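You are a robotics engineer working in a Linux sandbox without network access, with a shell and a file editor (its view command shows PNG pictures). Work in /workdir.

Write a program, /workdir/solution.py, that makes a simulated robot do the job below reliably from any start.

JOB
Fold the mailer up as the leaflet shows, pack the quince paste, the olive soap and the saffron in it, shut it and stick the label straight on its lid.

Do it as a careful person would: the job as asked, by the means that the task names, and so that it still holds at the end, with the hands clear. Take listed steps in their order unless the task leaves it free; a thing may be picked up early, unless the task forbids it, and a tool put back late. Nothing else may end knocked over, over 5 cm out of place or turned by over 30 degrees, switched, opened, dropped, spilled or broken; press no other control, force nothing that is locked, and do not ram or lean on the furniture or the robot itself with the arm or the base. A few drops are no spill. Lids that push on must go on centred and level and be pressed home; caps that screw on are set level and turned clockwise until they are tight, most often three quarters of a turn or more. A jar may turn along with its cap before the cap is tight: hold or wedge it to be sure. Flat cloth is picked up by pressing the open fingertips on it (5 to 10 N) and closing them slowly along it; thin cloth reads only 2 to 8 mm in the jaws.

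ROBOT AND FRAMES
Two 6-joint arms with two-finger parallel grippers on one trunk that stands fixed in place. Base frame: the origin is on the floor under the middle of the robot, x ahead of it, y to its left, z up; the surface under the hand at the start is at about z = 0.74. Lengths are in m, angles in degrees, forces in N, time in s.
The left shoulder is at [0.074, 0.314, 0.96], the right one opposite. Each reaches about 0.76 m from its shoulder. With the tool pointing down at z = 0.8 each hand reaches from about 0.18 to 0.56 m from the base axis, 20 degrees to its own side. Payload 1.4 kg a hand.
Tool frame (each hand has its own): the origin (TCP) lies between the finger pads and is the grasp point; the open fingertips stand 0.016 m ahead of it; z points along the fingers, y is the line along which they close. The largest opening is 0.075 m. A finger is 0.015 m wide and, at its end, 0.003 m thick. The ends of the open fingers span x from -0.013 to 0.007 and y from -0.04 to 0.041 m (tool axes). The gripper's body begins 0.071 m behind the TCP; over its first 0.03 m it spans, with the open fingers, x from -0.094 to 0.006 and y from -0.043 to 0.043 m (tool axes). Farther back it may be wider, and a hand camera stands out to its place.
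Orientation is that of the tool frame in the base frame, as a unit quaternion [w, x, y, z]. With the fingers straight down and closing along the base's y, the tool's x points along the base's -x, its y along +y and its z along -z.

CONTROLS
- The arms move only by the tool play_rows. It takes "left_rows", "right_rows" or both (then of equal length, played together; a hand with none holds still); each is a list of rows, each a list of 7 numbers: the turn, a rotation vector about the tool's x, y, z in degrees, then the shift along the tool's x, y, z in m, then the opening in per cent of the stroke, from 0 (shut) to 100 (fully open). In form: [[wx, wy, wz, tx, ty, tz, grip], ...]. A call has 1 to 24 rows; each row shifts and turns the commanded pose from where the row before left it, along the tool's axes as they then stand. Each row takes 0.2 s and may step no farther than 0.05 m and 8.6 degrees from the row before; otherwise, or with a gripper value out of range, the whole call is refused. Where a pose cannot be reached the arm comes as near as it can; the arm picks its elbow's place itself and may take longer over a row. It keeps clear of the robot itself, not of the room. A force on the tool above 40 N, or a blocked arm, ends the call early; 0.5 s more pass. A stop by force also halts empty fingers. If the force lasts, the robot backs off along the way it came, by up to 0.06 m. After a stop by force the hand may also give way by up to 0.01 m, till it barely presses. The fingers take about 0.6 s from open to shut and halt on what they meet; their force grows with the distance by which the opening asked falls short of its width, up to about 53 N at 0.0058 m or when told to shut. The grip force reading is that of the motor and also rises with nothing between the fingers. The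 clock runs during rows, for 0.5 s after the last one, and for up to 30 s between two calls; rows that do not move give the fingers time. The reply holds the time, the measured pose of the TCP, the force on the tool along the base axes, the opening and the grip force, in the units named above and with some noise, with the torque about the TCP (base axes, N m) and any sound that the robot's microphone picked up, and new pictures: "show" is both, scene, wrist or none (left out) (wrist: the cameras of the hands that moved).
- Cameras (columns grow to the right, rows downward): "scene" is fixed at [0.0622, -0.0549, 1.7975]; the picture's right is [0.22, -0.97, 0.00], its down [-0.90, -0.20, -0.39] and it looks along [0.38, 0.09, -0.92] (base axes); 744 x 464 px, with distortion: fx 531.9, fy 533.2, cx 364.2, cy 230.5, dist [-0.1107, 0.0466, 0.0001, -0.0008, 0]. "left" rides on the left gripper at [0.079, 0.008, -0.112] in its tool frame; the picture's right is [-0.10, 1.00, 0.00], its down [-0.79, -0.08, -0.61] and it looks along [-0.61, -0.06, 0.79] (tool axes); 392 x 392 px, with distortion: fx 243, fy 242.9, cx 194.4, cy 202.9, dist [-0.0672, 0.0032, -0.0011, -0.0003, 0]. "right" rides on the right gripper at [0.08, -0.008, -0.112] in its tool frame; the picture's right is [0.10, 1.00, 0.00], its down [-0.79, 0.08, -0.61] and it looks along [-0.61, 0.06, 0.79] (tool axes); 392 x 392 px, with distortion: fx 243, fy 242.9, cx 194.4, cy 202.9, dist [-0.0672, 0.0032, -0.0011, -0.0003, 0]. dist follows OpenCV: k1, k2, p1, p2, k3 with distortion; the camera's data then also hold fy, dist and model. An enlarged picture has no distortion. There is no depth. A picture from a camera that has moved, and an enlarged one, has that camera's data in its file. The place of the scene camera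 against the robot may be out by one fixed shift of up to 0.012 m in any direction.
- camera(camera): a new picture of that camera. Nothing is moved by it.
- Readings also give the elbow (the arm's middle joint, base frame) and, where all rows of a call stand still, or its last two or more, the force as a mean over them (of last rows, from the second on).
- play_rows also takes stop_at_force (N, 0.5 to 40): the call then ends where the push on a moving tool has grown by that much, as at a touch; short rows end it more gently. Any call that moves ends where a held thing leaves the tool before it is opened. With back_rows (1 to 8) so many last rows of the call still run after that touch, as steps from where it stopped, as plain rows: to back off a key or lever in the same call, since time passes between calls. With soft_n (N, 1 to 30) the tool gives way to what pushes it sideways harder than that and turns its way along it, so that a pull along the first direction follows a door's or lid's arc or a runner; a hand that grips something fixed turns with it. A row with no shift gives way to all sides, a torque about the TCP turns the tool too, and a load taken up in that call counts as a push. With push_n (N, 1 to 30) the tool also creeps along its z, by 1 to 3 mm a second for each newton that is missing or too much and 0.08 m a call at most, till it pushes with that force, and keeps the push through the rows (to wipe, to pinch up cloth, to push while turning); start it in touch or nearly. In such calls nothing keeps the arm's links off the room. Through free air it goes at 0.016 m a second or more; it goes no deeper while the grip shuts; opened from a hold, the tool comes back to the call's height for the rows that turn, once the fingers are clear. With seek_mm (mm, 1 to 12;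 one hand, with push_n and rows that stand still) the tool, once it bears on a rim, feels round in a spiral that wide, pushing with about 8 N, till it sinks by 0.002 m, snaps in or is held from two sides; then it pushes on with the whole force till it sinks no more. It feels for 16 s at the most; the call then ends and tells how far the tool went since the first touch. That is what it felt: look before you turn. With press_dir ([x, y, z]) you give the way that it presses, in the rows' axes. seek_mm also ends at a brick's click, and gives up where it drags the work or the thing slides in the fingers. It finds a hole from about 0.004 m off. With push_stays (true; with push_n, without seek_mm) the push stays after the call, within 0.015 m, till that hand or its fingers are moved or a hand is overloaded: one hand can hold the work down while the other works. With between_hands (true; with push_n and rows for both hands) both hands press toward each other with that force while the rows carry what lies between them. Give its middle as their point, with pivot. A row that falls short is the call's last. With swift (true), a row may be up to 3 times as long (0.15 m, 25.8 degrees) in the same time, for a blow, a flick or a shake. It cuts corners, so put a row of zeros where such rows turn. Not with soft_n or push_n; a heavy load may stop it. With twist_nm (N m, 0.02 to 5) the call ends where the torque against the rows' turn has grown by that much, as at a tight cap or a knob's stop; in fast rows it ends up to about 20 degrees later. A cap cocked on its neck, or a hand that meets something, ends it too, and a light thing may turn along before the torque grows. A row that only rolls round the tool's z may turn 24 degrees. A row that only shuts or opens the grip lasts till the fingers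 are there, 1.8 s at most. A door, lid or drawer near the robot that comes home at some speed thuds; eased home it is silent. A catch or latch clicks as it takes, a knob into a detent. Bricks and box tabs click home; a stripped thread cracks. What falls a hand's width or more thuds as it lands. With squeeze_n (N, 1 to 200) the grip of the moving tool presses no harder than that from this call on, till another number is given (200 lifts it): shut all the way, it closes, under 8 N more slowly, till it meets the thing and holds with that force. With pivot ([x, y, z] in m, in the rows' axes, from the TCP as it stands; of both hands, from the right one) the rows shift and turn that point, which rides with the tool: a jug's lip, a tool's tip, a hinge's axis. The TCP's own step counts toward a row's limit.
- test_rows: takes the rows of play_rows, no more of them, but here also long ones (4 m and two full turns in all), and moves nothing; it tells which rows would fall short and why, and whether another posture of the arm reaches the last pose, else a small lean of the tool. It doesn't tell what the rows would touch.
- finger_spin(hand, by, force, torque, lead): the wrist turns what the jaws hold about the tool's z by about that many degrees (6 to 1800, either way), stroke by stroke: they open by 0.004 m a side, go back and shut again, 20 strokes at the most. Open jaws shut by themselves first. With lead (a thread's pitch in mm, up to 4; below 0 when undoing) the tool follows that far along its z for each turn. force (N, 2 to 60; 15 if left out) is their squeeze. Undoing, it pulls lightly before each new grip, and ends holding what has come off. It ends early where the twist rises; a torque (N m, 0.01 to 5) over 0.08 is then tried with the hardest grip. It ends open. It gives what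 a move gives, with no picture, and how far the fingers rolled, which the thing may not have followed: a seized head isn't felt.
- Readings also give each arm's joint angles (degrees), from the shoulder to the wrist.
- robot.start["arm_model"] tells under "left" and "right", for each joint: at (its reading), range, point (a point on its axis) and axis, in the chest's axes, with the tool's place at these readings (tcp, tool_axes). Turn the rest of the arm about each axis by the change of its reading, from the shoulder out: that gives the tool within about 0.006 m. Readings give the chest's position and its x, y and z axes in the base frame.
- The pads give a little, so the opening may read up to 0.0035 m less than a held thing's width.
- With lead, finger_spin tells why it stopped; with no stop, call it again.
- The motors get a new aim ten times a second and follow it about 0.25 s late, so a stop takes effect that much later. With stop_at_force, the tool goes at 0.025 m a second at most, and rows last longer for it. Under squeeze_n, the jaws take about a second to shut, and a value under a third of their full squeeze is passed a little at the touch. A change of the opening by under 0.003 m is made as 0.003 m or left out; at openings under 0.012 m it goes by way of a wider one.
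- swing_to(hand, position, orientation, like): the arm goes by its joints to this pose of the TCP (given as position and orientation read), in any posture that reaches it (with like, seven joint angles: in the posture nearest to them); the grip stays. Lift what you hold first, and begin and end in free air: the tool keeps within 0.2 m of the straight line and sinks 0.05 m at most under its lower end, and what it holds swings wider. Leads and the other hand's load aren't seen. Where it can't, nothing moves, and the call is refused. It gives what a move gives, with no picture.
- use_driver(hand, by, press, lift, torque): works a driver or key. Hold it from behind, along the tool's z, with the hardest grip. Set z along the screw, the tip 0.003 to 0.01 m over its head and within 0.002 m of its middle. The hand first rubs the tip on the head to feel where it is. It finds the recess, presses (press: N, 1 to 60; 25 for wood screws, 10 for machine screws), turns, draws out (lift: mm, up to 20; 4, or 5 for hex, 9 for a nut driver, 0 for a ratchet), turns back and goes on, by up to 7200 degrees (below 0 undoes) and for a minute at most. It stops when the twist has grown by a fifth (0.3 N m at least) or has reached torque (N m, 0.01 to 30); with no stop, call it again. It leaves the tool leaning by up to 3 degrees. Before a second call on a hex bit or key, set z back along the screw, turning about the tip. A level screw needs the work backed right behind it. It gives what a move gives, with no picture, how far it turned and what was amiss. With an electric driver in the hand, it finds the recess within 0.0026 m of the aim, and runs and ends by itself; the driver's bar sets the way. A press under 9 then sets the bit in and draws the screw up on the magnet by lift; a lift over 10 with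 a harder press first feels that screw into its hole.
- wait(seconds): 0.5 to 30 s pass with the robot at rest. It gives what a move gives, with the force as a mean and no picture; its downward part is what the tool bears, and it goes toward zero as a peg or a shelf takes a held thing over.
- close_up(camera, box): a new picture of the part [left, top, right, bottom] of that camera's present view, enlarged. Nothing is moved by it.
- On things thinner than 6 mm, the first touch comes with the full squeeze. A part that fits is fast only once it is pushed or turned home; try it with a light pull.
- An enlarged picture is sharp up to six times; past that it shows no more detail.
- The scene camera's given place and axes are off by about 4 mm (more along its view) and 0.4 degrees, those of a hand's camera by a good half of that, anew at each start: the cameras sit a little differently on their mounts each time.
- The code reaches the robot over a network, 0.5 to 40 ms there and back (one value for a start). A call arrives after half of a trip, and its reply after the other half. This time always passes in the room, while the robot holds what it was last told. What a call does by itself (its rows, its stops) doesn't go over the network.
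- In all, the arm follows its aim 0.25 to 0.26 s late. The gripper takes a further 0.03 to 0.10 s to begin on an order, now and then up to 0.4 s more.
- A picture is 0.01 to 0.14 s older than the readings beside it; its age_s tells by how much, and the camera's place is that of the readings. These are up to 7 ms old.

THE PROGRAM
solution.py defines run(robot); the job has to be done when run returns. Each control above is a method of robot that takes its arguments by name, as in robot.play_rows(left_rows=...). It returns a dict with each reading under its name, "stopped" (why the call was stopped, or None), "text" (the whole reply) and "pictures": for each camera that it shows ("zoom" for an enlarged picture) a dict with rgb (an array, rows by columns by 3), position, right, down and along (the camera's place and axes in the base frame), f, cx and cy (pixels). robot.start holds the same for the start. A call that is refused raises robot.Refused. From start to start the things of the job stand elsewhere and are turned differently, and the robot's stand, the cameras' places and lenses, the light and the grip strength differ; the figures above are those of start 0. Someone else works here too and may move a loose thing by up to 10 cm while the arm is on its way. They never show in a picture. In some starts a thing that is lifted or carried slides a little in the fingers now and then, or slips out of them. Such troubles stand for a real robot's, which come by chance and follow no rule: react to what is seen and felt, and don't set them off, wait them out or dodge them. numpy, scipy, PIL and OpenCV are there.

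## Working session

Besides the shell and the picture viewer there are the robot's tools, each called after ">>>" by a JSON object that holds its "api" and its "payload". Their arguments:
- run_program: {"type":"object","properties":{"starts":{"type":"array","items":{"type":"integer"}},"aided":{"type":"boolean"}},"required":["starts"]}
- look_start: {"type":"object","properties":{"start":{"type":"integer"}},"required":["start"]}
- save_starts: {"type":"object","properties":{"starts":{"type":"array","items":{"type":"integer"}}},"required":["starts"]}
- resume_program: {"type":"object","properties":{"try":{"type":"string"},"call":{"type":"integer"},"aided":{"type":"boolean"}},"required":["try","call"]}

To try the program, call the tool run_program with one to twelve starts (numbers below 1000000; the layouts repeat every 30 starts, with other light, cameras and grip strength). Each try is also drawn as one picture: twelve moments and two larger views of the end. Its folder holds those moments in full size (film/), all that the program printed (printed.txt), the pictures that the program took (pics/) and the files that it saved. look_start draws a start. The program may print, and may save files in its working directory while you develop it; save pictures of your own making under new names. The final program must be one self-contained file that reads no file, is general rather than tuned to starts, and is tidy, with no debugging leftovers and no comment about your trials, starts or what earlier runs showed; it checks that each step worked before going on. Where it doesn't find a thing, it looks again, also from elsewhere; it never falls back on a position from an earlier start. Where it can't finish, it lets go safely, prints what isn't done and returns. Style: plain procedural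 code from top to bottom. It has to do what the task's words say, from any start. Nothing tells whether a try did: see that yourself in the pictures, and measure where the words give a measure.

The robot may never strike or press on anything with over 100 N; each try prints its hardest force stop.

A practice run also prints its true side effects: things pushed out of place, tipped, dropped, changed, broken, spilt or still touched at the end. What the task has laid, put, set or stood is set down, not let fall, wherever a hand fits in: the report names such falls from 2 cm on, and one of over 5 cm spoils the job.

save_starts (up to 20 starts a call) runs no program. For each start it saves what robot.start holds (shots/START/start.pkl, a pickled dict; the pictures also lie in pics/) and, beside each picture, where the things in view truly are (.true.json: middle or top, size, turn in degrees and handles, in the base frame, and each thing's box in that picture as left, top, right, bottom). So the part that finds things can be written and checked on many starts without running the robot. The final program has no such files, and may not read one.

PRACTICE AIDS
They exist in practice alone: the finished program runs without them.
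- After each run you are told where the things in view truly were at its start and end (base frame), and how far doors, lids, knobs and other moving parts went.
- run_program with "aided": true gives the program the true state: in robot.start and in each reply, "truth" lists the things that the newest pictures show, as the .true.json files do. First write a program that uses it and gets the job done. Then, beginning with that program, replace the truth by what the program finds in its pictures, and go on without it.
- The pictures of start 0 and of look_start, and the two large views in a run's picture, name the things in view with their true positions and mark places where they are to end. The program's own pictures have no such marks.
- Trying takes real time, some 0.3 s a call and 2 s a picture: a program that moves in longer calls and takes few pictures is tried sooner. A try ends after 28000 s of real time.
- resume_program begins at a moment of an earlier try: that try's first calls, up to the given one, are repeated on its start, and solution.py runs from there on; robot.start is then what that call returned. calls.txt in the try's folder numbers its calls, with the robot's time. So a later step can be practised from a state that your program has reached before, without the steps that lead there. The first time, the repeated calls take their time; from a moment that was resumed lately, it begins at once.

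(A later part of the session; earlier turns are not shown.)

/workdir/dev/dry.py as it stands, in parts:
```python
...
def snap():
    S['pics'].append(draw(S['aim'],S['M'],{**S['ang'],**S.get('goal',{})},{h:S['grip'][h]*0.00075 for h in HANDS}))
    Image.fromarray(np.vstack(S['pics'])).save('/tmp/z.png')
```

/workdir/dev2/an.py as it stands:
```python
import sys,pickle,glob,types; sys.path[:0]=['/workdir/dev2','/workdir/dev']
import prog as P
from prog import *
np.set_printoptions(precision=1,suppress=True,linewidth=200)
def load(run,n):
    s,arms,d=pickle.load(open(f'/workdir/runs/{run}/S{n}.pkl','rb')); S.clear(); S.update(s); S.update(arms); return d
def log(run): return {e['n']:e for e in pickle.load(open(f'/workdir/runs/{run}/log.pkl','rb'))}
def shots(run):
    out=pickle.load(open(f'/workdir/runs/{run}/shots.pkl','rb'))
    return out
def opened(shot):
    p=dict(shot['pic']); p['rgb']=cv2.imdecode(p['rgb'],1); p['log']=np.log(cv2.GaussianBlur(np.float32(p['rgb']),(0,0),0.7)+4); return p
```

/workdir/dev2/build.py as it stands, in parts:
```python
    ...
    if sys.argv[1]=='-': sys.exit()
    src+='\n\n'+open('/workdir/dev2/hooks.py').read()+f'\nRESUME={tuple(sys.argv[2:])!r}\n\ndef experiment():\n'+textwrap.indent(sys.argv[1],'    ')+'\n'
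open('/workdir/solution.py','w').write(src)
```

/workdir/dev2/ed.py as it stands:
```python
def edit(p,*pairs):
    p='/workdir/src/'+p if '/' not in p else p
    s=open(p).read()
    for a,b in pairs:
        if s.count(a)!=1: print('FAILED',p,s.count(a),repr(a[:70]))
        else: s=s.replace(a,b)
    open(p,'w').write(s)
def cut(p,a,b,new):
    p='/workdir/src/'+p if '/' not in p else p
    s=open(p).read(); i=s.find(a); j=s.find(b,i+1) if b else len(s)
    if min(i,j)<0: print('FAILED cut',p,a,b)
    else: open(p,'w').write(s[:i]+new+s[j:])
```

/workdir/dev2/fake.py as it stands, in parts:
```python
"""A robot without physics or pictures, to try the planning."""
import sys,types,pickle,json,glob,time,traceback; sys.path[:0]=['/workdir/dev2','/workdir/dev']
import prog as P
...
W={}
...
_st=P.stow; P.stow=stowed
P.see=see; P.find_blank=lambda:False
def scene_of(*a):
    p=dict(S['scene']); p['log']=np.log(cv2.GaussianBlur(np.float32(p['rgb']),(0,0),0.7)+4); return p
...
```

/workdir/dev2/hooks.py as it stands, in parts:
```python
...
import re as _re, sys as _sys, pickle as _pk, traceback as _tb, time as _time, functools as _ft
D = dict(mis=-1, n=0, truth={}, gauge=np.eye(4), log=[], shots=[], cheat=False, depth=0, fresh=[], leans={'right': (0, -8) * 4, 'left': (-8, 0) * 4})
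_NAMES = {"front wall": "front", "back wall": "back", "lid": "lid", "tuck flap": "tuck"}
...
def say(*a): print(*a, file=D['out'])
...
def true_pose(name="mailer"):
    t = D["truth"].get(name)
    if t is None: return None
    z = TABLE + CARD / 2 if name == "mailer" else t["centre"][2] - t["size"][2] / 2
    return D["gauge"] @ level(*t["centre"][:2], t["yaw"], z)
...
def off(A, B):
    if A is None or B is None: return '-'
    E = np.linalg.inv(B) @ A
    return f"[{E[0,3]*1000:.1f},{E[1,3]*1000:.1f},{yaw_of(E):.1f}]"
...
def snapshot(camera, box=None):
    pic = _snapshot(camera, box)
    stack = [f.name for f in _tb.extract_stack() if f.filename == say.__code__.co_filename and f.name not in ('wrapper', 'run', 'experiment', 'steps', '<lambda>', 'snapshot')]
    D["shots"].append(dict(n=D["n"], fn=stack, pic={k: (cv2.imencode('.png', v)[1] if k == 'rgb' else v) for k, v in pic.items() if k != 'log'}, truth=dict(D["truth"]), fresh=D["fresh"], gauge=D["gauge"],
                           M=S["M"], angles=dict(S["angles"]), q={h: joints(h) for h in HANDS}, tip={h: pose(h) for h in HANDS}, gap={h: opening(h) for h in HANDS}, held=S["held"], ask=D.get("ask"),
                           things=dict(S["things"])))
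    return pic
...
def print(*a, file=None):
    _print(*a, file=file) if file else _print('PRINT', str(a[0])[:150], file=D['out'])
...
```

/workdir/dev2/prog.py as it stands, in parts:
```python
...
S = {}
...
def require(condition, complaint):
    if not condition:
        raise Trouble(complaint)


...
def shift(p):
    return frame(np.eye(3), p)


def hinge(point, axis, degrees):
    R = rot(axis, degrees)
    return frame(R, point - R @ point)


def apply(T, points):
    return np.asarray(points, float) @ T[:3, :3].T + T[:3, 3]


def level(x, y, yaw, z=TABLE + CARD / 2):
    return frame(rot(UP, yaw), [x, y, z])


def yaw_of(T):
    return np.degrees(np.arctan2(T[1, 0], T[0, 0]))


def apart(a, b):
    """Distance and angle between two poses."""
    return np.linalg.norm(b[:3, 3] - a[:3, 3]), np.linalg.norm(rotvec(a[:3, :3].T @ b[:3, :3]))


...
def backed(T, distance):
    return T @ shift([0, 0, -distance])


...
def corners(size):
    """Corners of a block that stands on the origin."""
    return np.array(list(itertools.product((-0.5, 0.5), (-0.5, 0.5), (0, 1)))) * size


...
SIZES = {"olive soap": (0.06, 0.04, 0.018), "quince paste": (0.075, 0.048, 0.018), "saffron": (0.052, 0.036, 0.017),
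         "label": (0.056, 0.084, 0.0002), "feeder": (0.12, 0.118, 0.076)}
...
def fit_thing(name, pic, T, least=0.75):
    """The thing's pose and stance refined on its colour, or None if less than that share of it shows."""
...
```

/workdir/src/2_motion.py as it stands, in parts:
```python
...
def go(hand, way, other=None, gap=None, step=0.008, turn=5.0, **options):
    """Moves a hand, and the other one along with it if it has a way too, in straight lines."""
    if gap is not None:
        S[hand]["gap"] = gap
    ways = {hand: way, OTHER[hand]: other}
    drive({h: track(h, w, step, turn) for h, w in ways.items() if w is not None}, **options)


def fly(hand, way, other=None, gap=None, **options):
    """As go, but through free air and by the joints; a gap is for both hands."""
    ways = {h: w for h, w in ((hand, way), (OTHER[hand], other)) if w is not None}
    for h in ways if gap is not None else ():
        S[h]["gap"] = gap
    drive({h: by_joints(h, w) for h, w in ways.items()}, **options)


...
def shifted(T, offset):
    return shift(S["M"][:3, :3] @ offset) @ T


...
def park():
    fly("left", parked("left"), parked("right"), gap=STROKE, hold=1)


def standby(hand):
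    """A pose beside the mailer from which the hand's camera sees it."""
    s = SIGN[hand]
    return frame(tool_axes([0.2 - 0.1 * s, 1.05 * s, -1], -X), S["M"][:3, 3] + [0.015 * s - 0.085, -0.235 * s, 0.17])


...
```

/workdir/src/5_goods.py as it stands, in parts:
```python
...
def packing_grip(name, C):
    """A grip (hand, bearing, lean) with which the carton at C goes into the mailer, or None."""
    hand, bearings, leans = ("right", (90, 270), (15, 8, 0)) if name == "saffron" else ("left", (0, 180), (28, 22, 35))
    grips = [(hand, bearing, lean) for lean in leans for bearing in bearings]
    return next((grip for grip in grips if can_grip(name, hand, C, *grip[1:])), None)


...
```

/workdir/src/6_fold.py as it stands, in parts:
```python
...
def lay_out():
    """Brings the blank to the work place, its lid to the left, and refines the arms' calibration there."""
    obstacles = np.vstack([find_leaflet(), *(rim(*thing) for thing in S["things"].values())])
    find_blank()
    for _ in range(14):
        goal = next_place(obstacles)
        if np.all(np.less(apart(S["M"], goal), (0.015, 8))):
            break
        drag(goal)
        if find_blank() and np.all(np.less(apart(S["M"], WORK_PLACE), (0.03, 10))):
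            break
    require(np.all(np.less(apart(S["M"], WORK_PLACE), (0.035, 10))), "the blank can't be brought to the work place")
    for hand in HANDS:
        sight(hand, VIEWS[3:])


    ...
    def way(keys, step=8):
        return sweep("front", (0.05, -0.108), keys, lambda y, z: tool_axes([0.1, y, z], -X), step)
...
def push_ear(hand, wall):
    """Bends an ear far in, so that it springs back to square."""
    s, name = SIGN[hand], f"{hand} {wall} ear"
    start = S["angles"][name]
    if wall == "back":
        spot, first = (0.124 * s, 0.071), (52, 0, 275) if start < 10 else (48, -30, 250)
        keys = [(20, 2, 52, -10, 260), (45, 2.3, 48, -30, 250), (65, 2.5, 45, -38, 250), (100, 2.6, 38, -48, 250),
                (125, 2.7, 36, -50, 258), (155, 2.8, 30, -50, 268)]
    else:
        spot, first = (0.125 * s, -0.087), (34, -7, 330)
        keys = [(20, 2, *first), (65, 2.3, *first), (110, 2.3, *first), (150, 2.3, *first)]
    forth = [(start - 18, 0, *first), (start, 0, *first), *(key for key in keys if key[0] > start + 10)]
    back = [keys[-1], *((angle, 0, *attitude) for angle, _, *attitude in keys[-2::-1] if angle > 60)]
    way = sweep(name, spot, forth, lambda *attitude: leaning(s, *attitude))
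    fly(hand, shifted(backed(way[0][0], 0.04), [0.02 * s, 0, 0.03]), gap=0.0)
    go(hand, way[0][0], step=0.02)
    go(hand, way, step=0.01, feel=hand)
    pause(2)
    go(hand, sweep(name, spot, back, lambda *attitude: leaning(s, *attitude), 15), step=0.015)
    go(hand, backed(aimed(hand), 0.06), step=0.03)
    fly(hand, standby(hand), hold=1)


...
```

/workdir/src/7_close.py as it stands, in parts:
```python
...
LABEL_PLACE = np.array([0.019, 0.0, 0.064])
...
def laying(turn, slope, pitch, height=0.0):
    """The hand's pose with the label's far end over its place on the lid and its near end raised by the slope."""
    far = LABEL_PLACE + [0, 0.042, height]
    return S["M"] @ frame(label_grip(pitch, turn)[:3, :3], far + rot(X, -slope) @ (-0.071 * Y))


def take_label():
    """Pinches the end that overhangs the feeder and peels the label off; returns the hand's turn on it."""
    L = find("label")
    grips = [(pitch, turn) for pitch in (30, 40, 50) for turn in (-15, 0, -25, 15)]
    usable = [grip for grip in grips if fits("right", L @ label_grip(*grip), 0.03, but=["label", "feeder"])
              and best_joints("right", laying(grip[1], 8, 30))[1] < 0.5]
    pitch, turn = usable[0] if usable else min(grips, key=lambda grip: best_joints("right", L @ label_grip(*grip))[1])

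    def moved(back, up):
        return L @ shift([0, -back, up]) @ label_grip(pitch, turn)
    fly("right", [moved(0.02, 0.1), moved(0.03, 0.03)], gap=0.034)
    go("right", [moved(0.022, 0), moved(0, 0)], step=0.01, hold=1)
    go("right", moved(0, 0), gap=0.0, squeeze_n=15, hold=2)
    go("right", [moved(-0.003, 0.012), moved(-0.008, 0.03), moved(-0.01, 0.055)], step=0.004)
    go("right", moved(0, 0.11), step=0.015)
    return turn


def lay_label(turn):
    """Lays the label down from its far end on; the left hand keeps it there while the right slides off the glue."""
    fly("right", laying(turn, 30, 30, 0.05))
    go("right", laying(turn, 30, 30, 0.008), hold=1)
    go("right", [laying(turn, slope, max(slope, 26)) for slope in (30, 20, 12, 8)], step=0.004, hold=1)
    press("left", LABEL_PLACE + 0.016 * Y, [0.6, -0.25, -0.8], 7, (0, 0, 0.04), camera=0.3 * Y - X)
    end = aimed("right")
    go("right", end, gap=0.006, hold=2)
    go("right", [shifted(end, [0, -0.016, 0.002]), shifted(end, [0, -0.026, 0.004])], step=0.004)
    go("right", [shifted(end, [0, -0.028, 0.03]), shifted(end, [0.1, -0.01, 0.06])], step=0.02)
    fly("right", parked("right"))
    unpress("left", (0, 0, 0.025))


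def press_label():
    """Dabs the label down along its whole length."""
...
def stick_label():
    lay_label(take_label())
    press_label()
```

```bash
cd /workdir; cat > /tmp/e.py <<'E'
import sys; sys.path[:0]=['/workdir/dev2']
from ed import *
edit('5_goods.py',('(15, 8, 0)','(15, 10)'))
edit('6_fold.py',('(52, 0, 275) if','(50, -5, 272) if'),('shifted(backed(way[0][0], 0.04), [0.02 * s, 0, 0.03])','shifted(backed(way[0][0], 0.035), [0.01 * s, 0, 0.03])'))
E
python3 /tmp/e.py; grep -h "_label(" runs/096_*/log.txt runs/086_*/log.txt | sed -E 's/ M\(.* label/ label/' ; ls runs/096_start6; grep -i "label" runs/096_start6/*.txt | grep -v log.txt | head -5 | cut -c1-400; ls dev | head -50; cat shots/0/pics/000_scene.true.json 2>/dev/null | python3 -c "
import json,sys
d=json.load(sys.stdin)
for t in (d if isinstance(d,list) else d.get('things',d)):
    if 'label' in str(t.get('name')): print(t)"
```

```text
.take_label() @1112-1124 1058s label[336.3,-24.8,-31.0] z[0.891, 0.938] t34
.lay_label(-15) @1124-1144 1081s label[23.1,2.2,-0.0] z[0.804, 0.808] t3
.press_label() @1144-1164 1109s label[23.1,2.2,-0.0] z[0.804, 0.808] t3
.take_label() @1002-1014 993s label[356.9,65.4,-18.0] z[0.892, 0.939] t34
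.lay_label(-15) @1014-1034 1016s label[27.8,-4.5,-1.0] z[0.804, 0.808] t3
.press_label() @1034-1054 1044s label[27.8,-4.5,-1.0] z[0.804, 0.808] t3
.take_label() @938-952 938s label[361.5,137.7,40.0] z[0.893, 0.939] t34
.lay_label(-15) @952-972 962s label[20.0,-0.3,1.0] z[0.804, 0.808] t3
.press_label() @972-992 990s label[20.0,-0.3,1.0] z[0.804, 0.808] t3
.take_label() @1014-1032 1034s label[332.0,88.0,-5.0] z[0.892, 0.939] t34
.lay_label(-15) @1032-1052 1057s label[23.0,2.0,-0.0] z[0.804, 0.808] t3
.press_label() @1052-1072 1085s label[23.0,3.0,-0.0] z[0.804, 0.808] t3
.take_label() @693-705 759s label[278.1,108.9,2.0] z[0.886, 0.934] t35
.lay_label(-15) @705-725 784s label[23.0,1.4,-0.0] z[0.805, 0.808] t3
.press_label() @725-745 812s label[23.0,2.4,-0.0] z[0.804, 0.808] t3
.take_label() @852-864 874s label[334.6,-23.8,-30.0] z[0.892, 0.938] t34
.lay_label(-15) @864-884 899s label[23.0,-0.4,1.0] z[0.804, 0.808] t3
.press_label() @884-904 927s label[23.0,-0.4,1.0] z[0.804, 0.808] t3
S0.pkl
S106.pkl
S145.pkl
S148.pkl
S160.pkl
S172.pkl
S216.pkl
S239.pkl
S262.pkl
S285.pkl
S303.pkl
S335.pkl
S363.pkl
S369.pkl
S371.pkl
S384.pkl
S390.pkl
S395.pkl
S429.pkl
S461.pkl
S467.pkl
S495.pkl
S516.pkl
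S529.pkl
S535.pkl
S540.pkl
S576.pkl
S608.pkl
S614.pkl
S642.pkl
S675.pkl
S688.pkl
S694.pkl
S704.pkl
S722.pkl
S738.pkl
S756.pkl
S772.pkl
S790.pkl
S806.pkl
S813.pkl
S819.pkl
S824.pkl
S844.pkl
S857.pkl
S863.pkl
S868.pkl
S888.pkl
S893.pkl
S907.pkl
S919.pkl
S938.pkl
S952.pkl
S972.pkl
S992.pkl
calls.txt
calls_log.txt
film
film.png
log.pkl
log.txt
pics
printed.txt
shots.pkl
solution.py
__pycache__
base.py
d.py
dry.py
exp.py
feeders.npy
last.py
model.py
motion.py
ops.py
ops_b.py
ops_old.py
plan.py
replay.py
th.py
tools.py
view.py
vision.py
{'name': 'label', 'centre': [0.535, -0.246, 0.815], 'size': [0.056, 0.084, 0.0], 'yaw': -104.0, 'tilt': 0, 'foot_top_z': [0.814, 0.816], 'box': [485, 205, 526, 251]}
{'name': 'label feeder', 'centre': [0.575, -0.255, 0.777], 'size': [0.12, 0.118, 0.075], 'yaw': -104.0, 'tilt': 0, 'foot_top_z': [0.74, 0.815], 'box': [471, 178, 549, 256]}
```

```bash
cd /workdir; cat > /tmp/t1.py <<'E'
import sys; sys.path[:0]=["/workdir/dev2"]
from an import *
ims=[]
for run in ('096_start2','096_start3','096_start6','096_start7','096_start19','096_start28','086_start10','086_start0'):
    try: sh=shots(run)
    except Exception: continue
    c=[s for s in sh if 'find_leaflet' in s['fn']]
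    if not c: continue
    im=cv2.imdecode(c[0]['pic']['rgb'],1); ims.append(cv2.putText(im.copy(),run,(5,455),0,.7,(0,0,255),2))
ims+=[ims[0]*0]*(-len(ims)%3)
cv2.imwrite('/tmp/z.png',np.vstack([np.hstack(ims[i:i+3]) for i in range(0,len(ims),3)])); print(len(ims))
E
python3 /tmp/t1.py
```

```text
9
```

View /tmp/z.png

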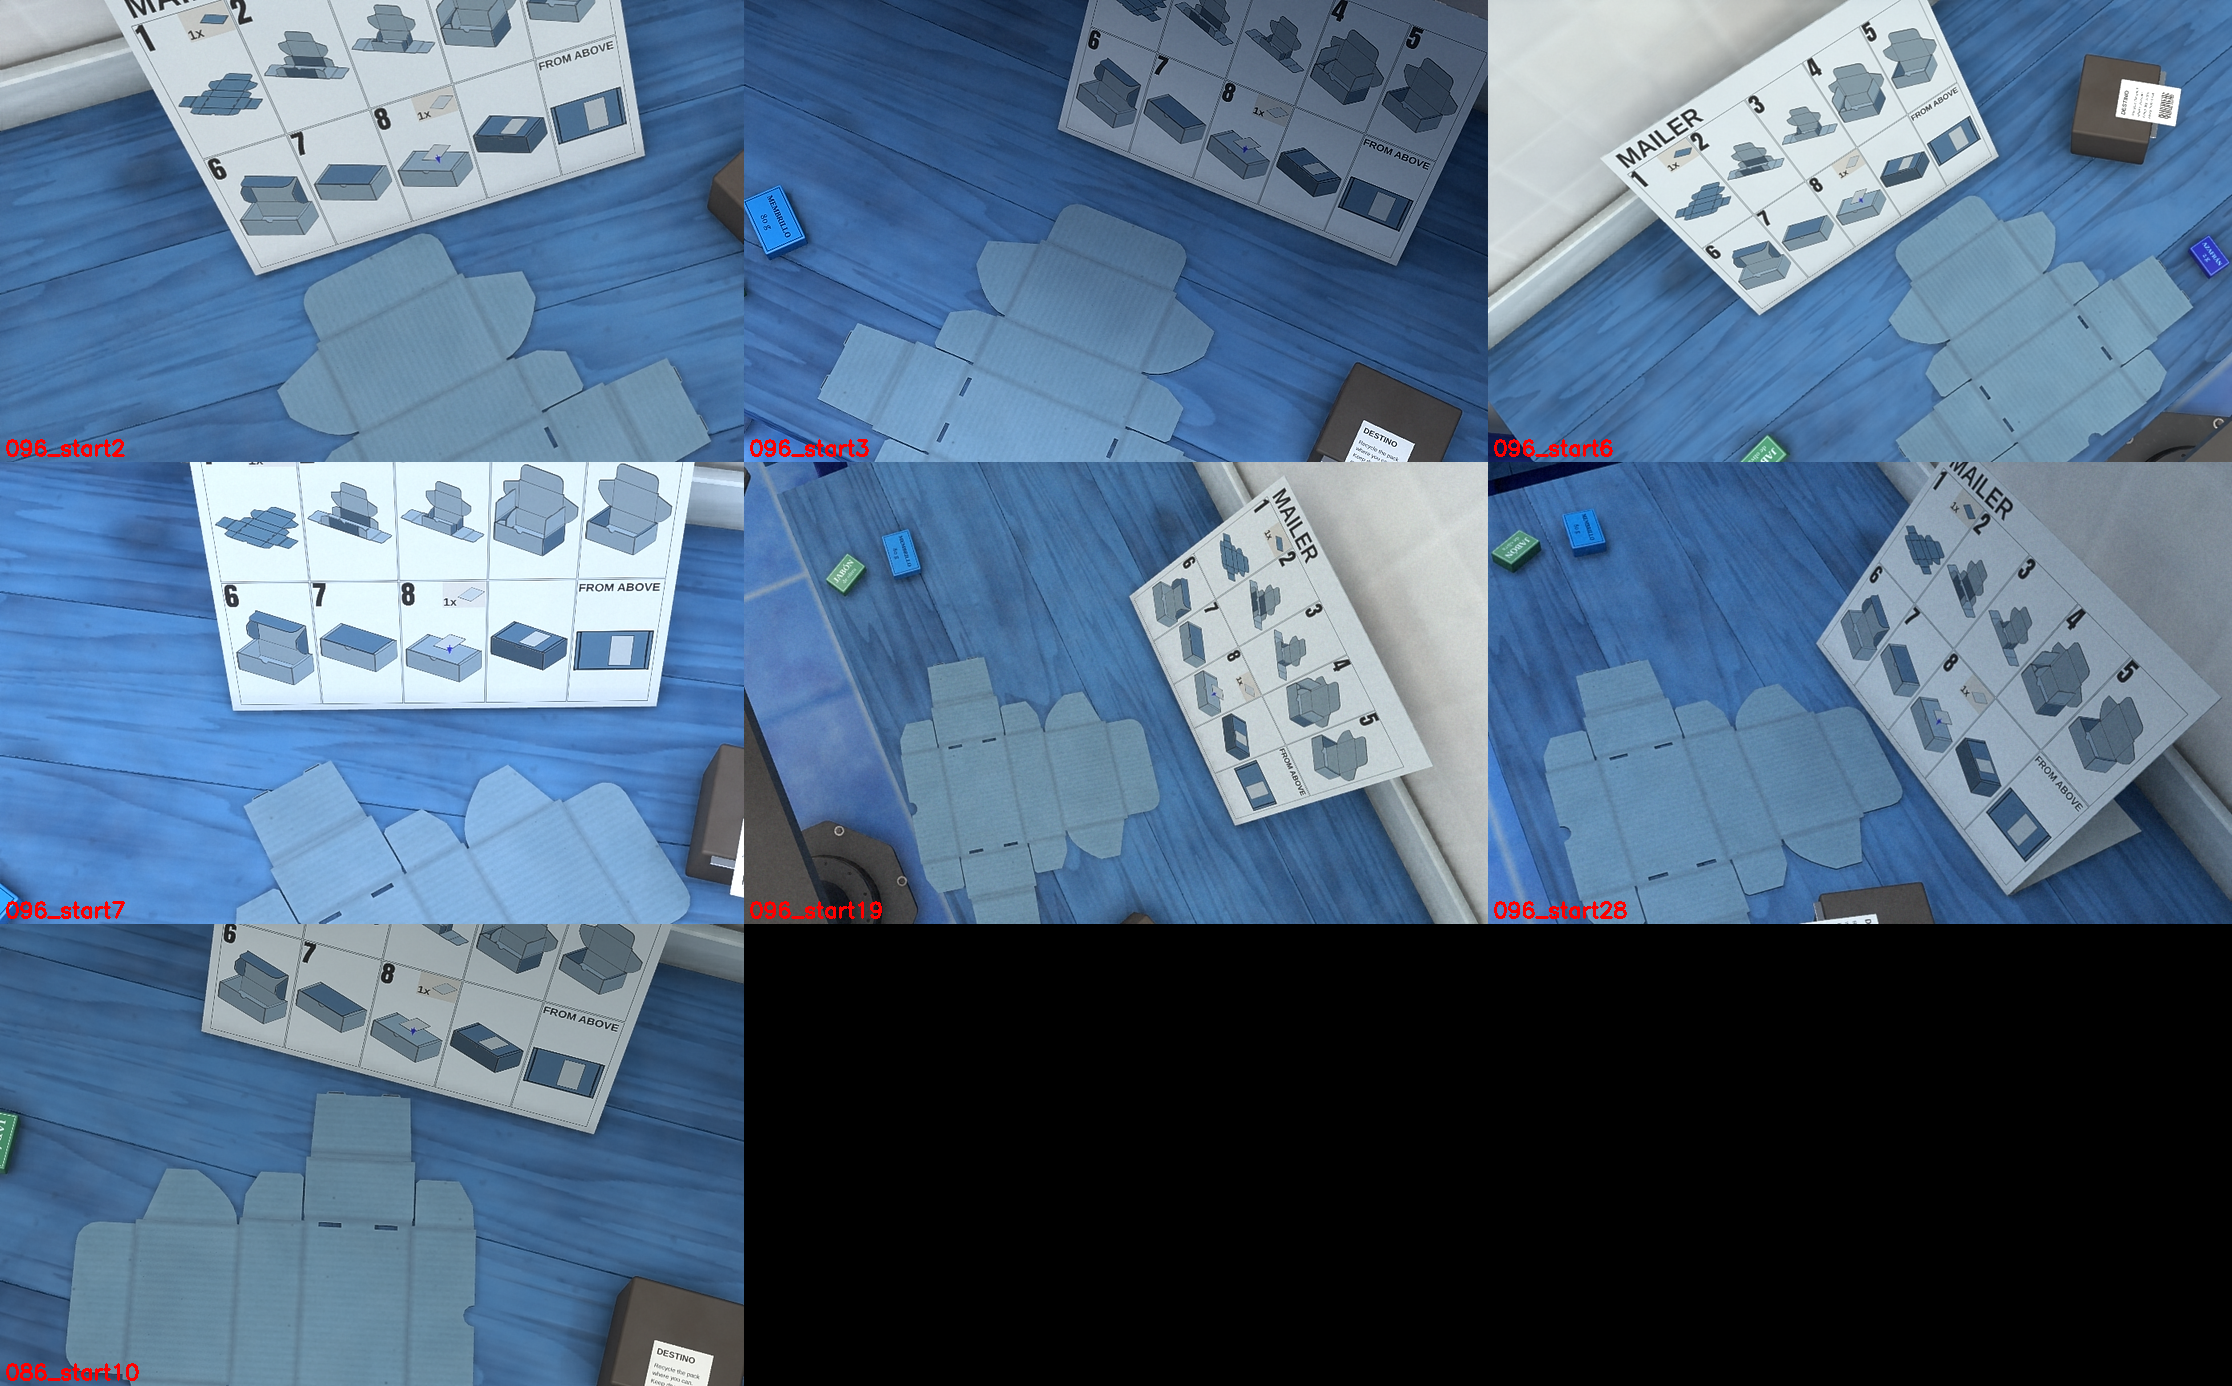

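```bash
cd /workdir; cat > /tmp/e.py <<'E'
import sys; sys.path[:0]=['/workdir/dev2']
from ed import *
edit('7_close.py',('''def take_label():''','''def label_near(L, least):
    """The label's pose if the scene camera shows that share of it near L, else None."""
    seen = fit_thing("label", scene_of(apply(L, corners(SIZES["label"])), 0.04), L, least)
    return seen and seen[0]


def take_label():'''),
('''    go("right", moved(0, 0.11), step=0.015)
''','''    go("right", moved(0, 0.11), step=0.015)
    fly("right", laying(turn, 30, 30, 0.05))
    require(label_near(L, 0.75) is None, "the label stays on its feeder")
'''),
('''    fly("right", laying(turn, 30, 30, 0.05))
    go("right", laying(turn, 30, 30, 0.008), hold=1)
    go("right", [laying(turn, slope, max(slope, 26)) for slope in (30, 20, 12, 8)], step=0.004, hold=1)
''','''    go("right", laying(turn, 30, 30, 0.015), hold=3)
    drooping = hinge(-0.029 * Y, X, -4)
    due = S["M"] @ shift(LABEL_PLACE + [0, 0.042, 0.015]) @ hinge(0 * X, X, -30) @ shift(-0.042 * Y) @ drooping
    seen, mend = label_near(due, 0.55), np.eye(4)
    if seen is not None:
        mend = level(*due[:2, 3], yaw_of(due)) @ np.linalg.inv(level(*seen[:2, 3], yaw_of(seen)))
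    say('label', off(due, true_pose()), off(seen, true_pose()), 'true', off(true_pose('label'), true_pose()), D['truth']['label']['foot_top_z'], D['truth']['label']['tilt'])
    go("right", mend @ laying(turn, 30, 30, 0.008), hold=1)
    go("right", [mend @ laying(turn, slope, max(slope, 26)) for slope in (30, 20, 12, 8)], step=0.004, hold=1)
'''),
('''    lay_label(take_label())
    press_label()
''','''    place = S["M"] @ shift(LABEL_PLACE)
    if label_near(place, 0.6) is None:
        lay_label(take_label())
    press_label()
    seen = label_near(place, 0.6)
    if seen is None:
        fly("left", standby("left"), hold=1)
        seen, _ = fit_thing("label", snapshot("left"), place, 0.6) or (None, None)
        park()
    require(seen is not None, "the label is not on the lid")
    say('label at', off(seen, true_pose()), 'true', off(true_pose('label'), true_pose()))
    require(apart(seen, place)[1] < 6, "the label is askew")
'''))
edit('/workdir/dev2/hooks.py',(", leans={'right': (0, -8) * 4, 'left': (-8, 0) * 4}",""))
edit('/workdir/dev2/fake.py',("P.see=see;","P.say=lambda *a:0; P.off=lambda *a:0; P.true_pose=lambda *a:0; P.D={'truth':{'label':{'foot_top_z':0,'tilt':0}}}\ndef label_near(L,least):\n    W['ln']=W.get('ln',0)+1; return L if W['ln']>2 else None\nP.label_near=label_near\nP.see=see;"))
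E
python3 /tmp/e.py; python3 dev2/build.py 'steps(0,13,cheat=False)'; python3 dev2/fake.py "[0,14]" 1 13 3.5 | cut -c1-200
```

```text
0  20 52 89 143 171 180 275 370 492 564 611 675 calls 338 views [3, 3, 3, 3] drags 2 [('olive soap', ('left', 180, 35), [0.38, 0.49]), ('saffron', ('right', 0, 35), [0.38, -0.21])] cpu 5
14  39 118 155 209 238 249 343 438 541 613 661 727 calls 354 views [3, 3, 3, 3] drags 5 [('olive soap', ('left', 0, 20), [0.38, 0.49]), ('quince paste', ('left', 180, 20), [0.48, 0.49])] cpu 6
```

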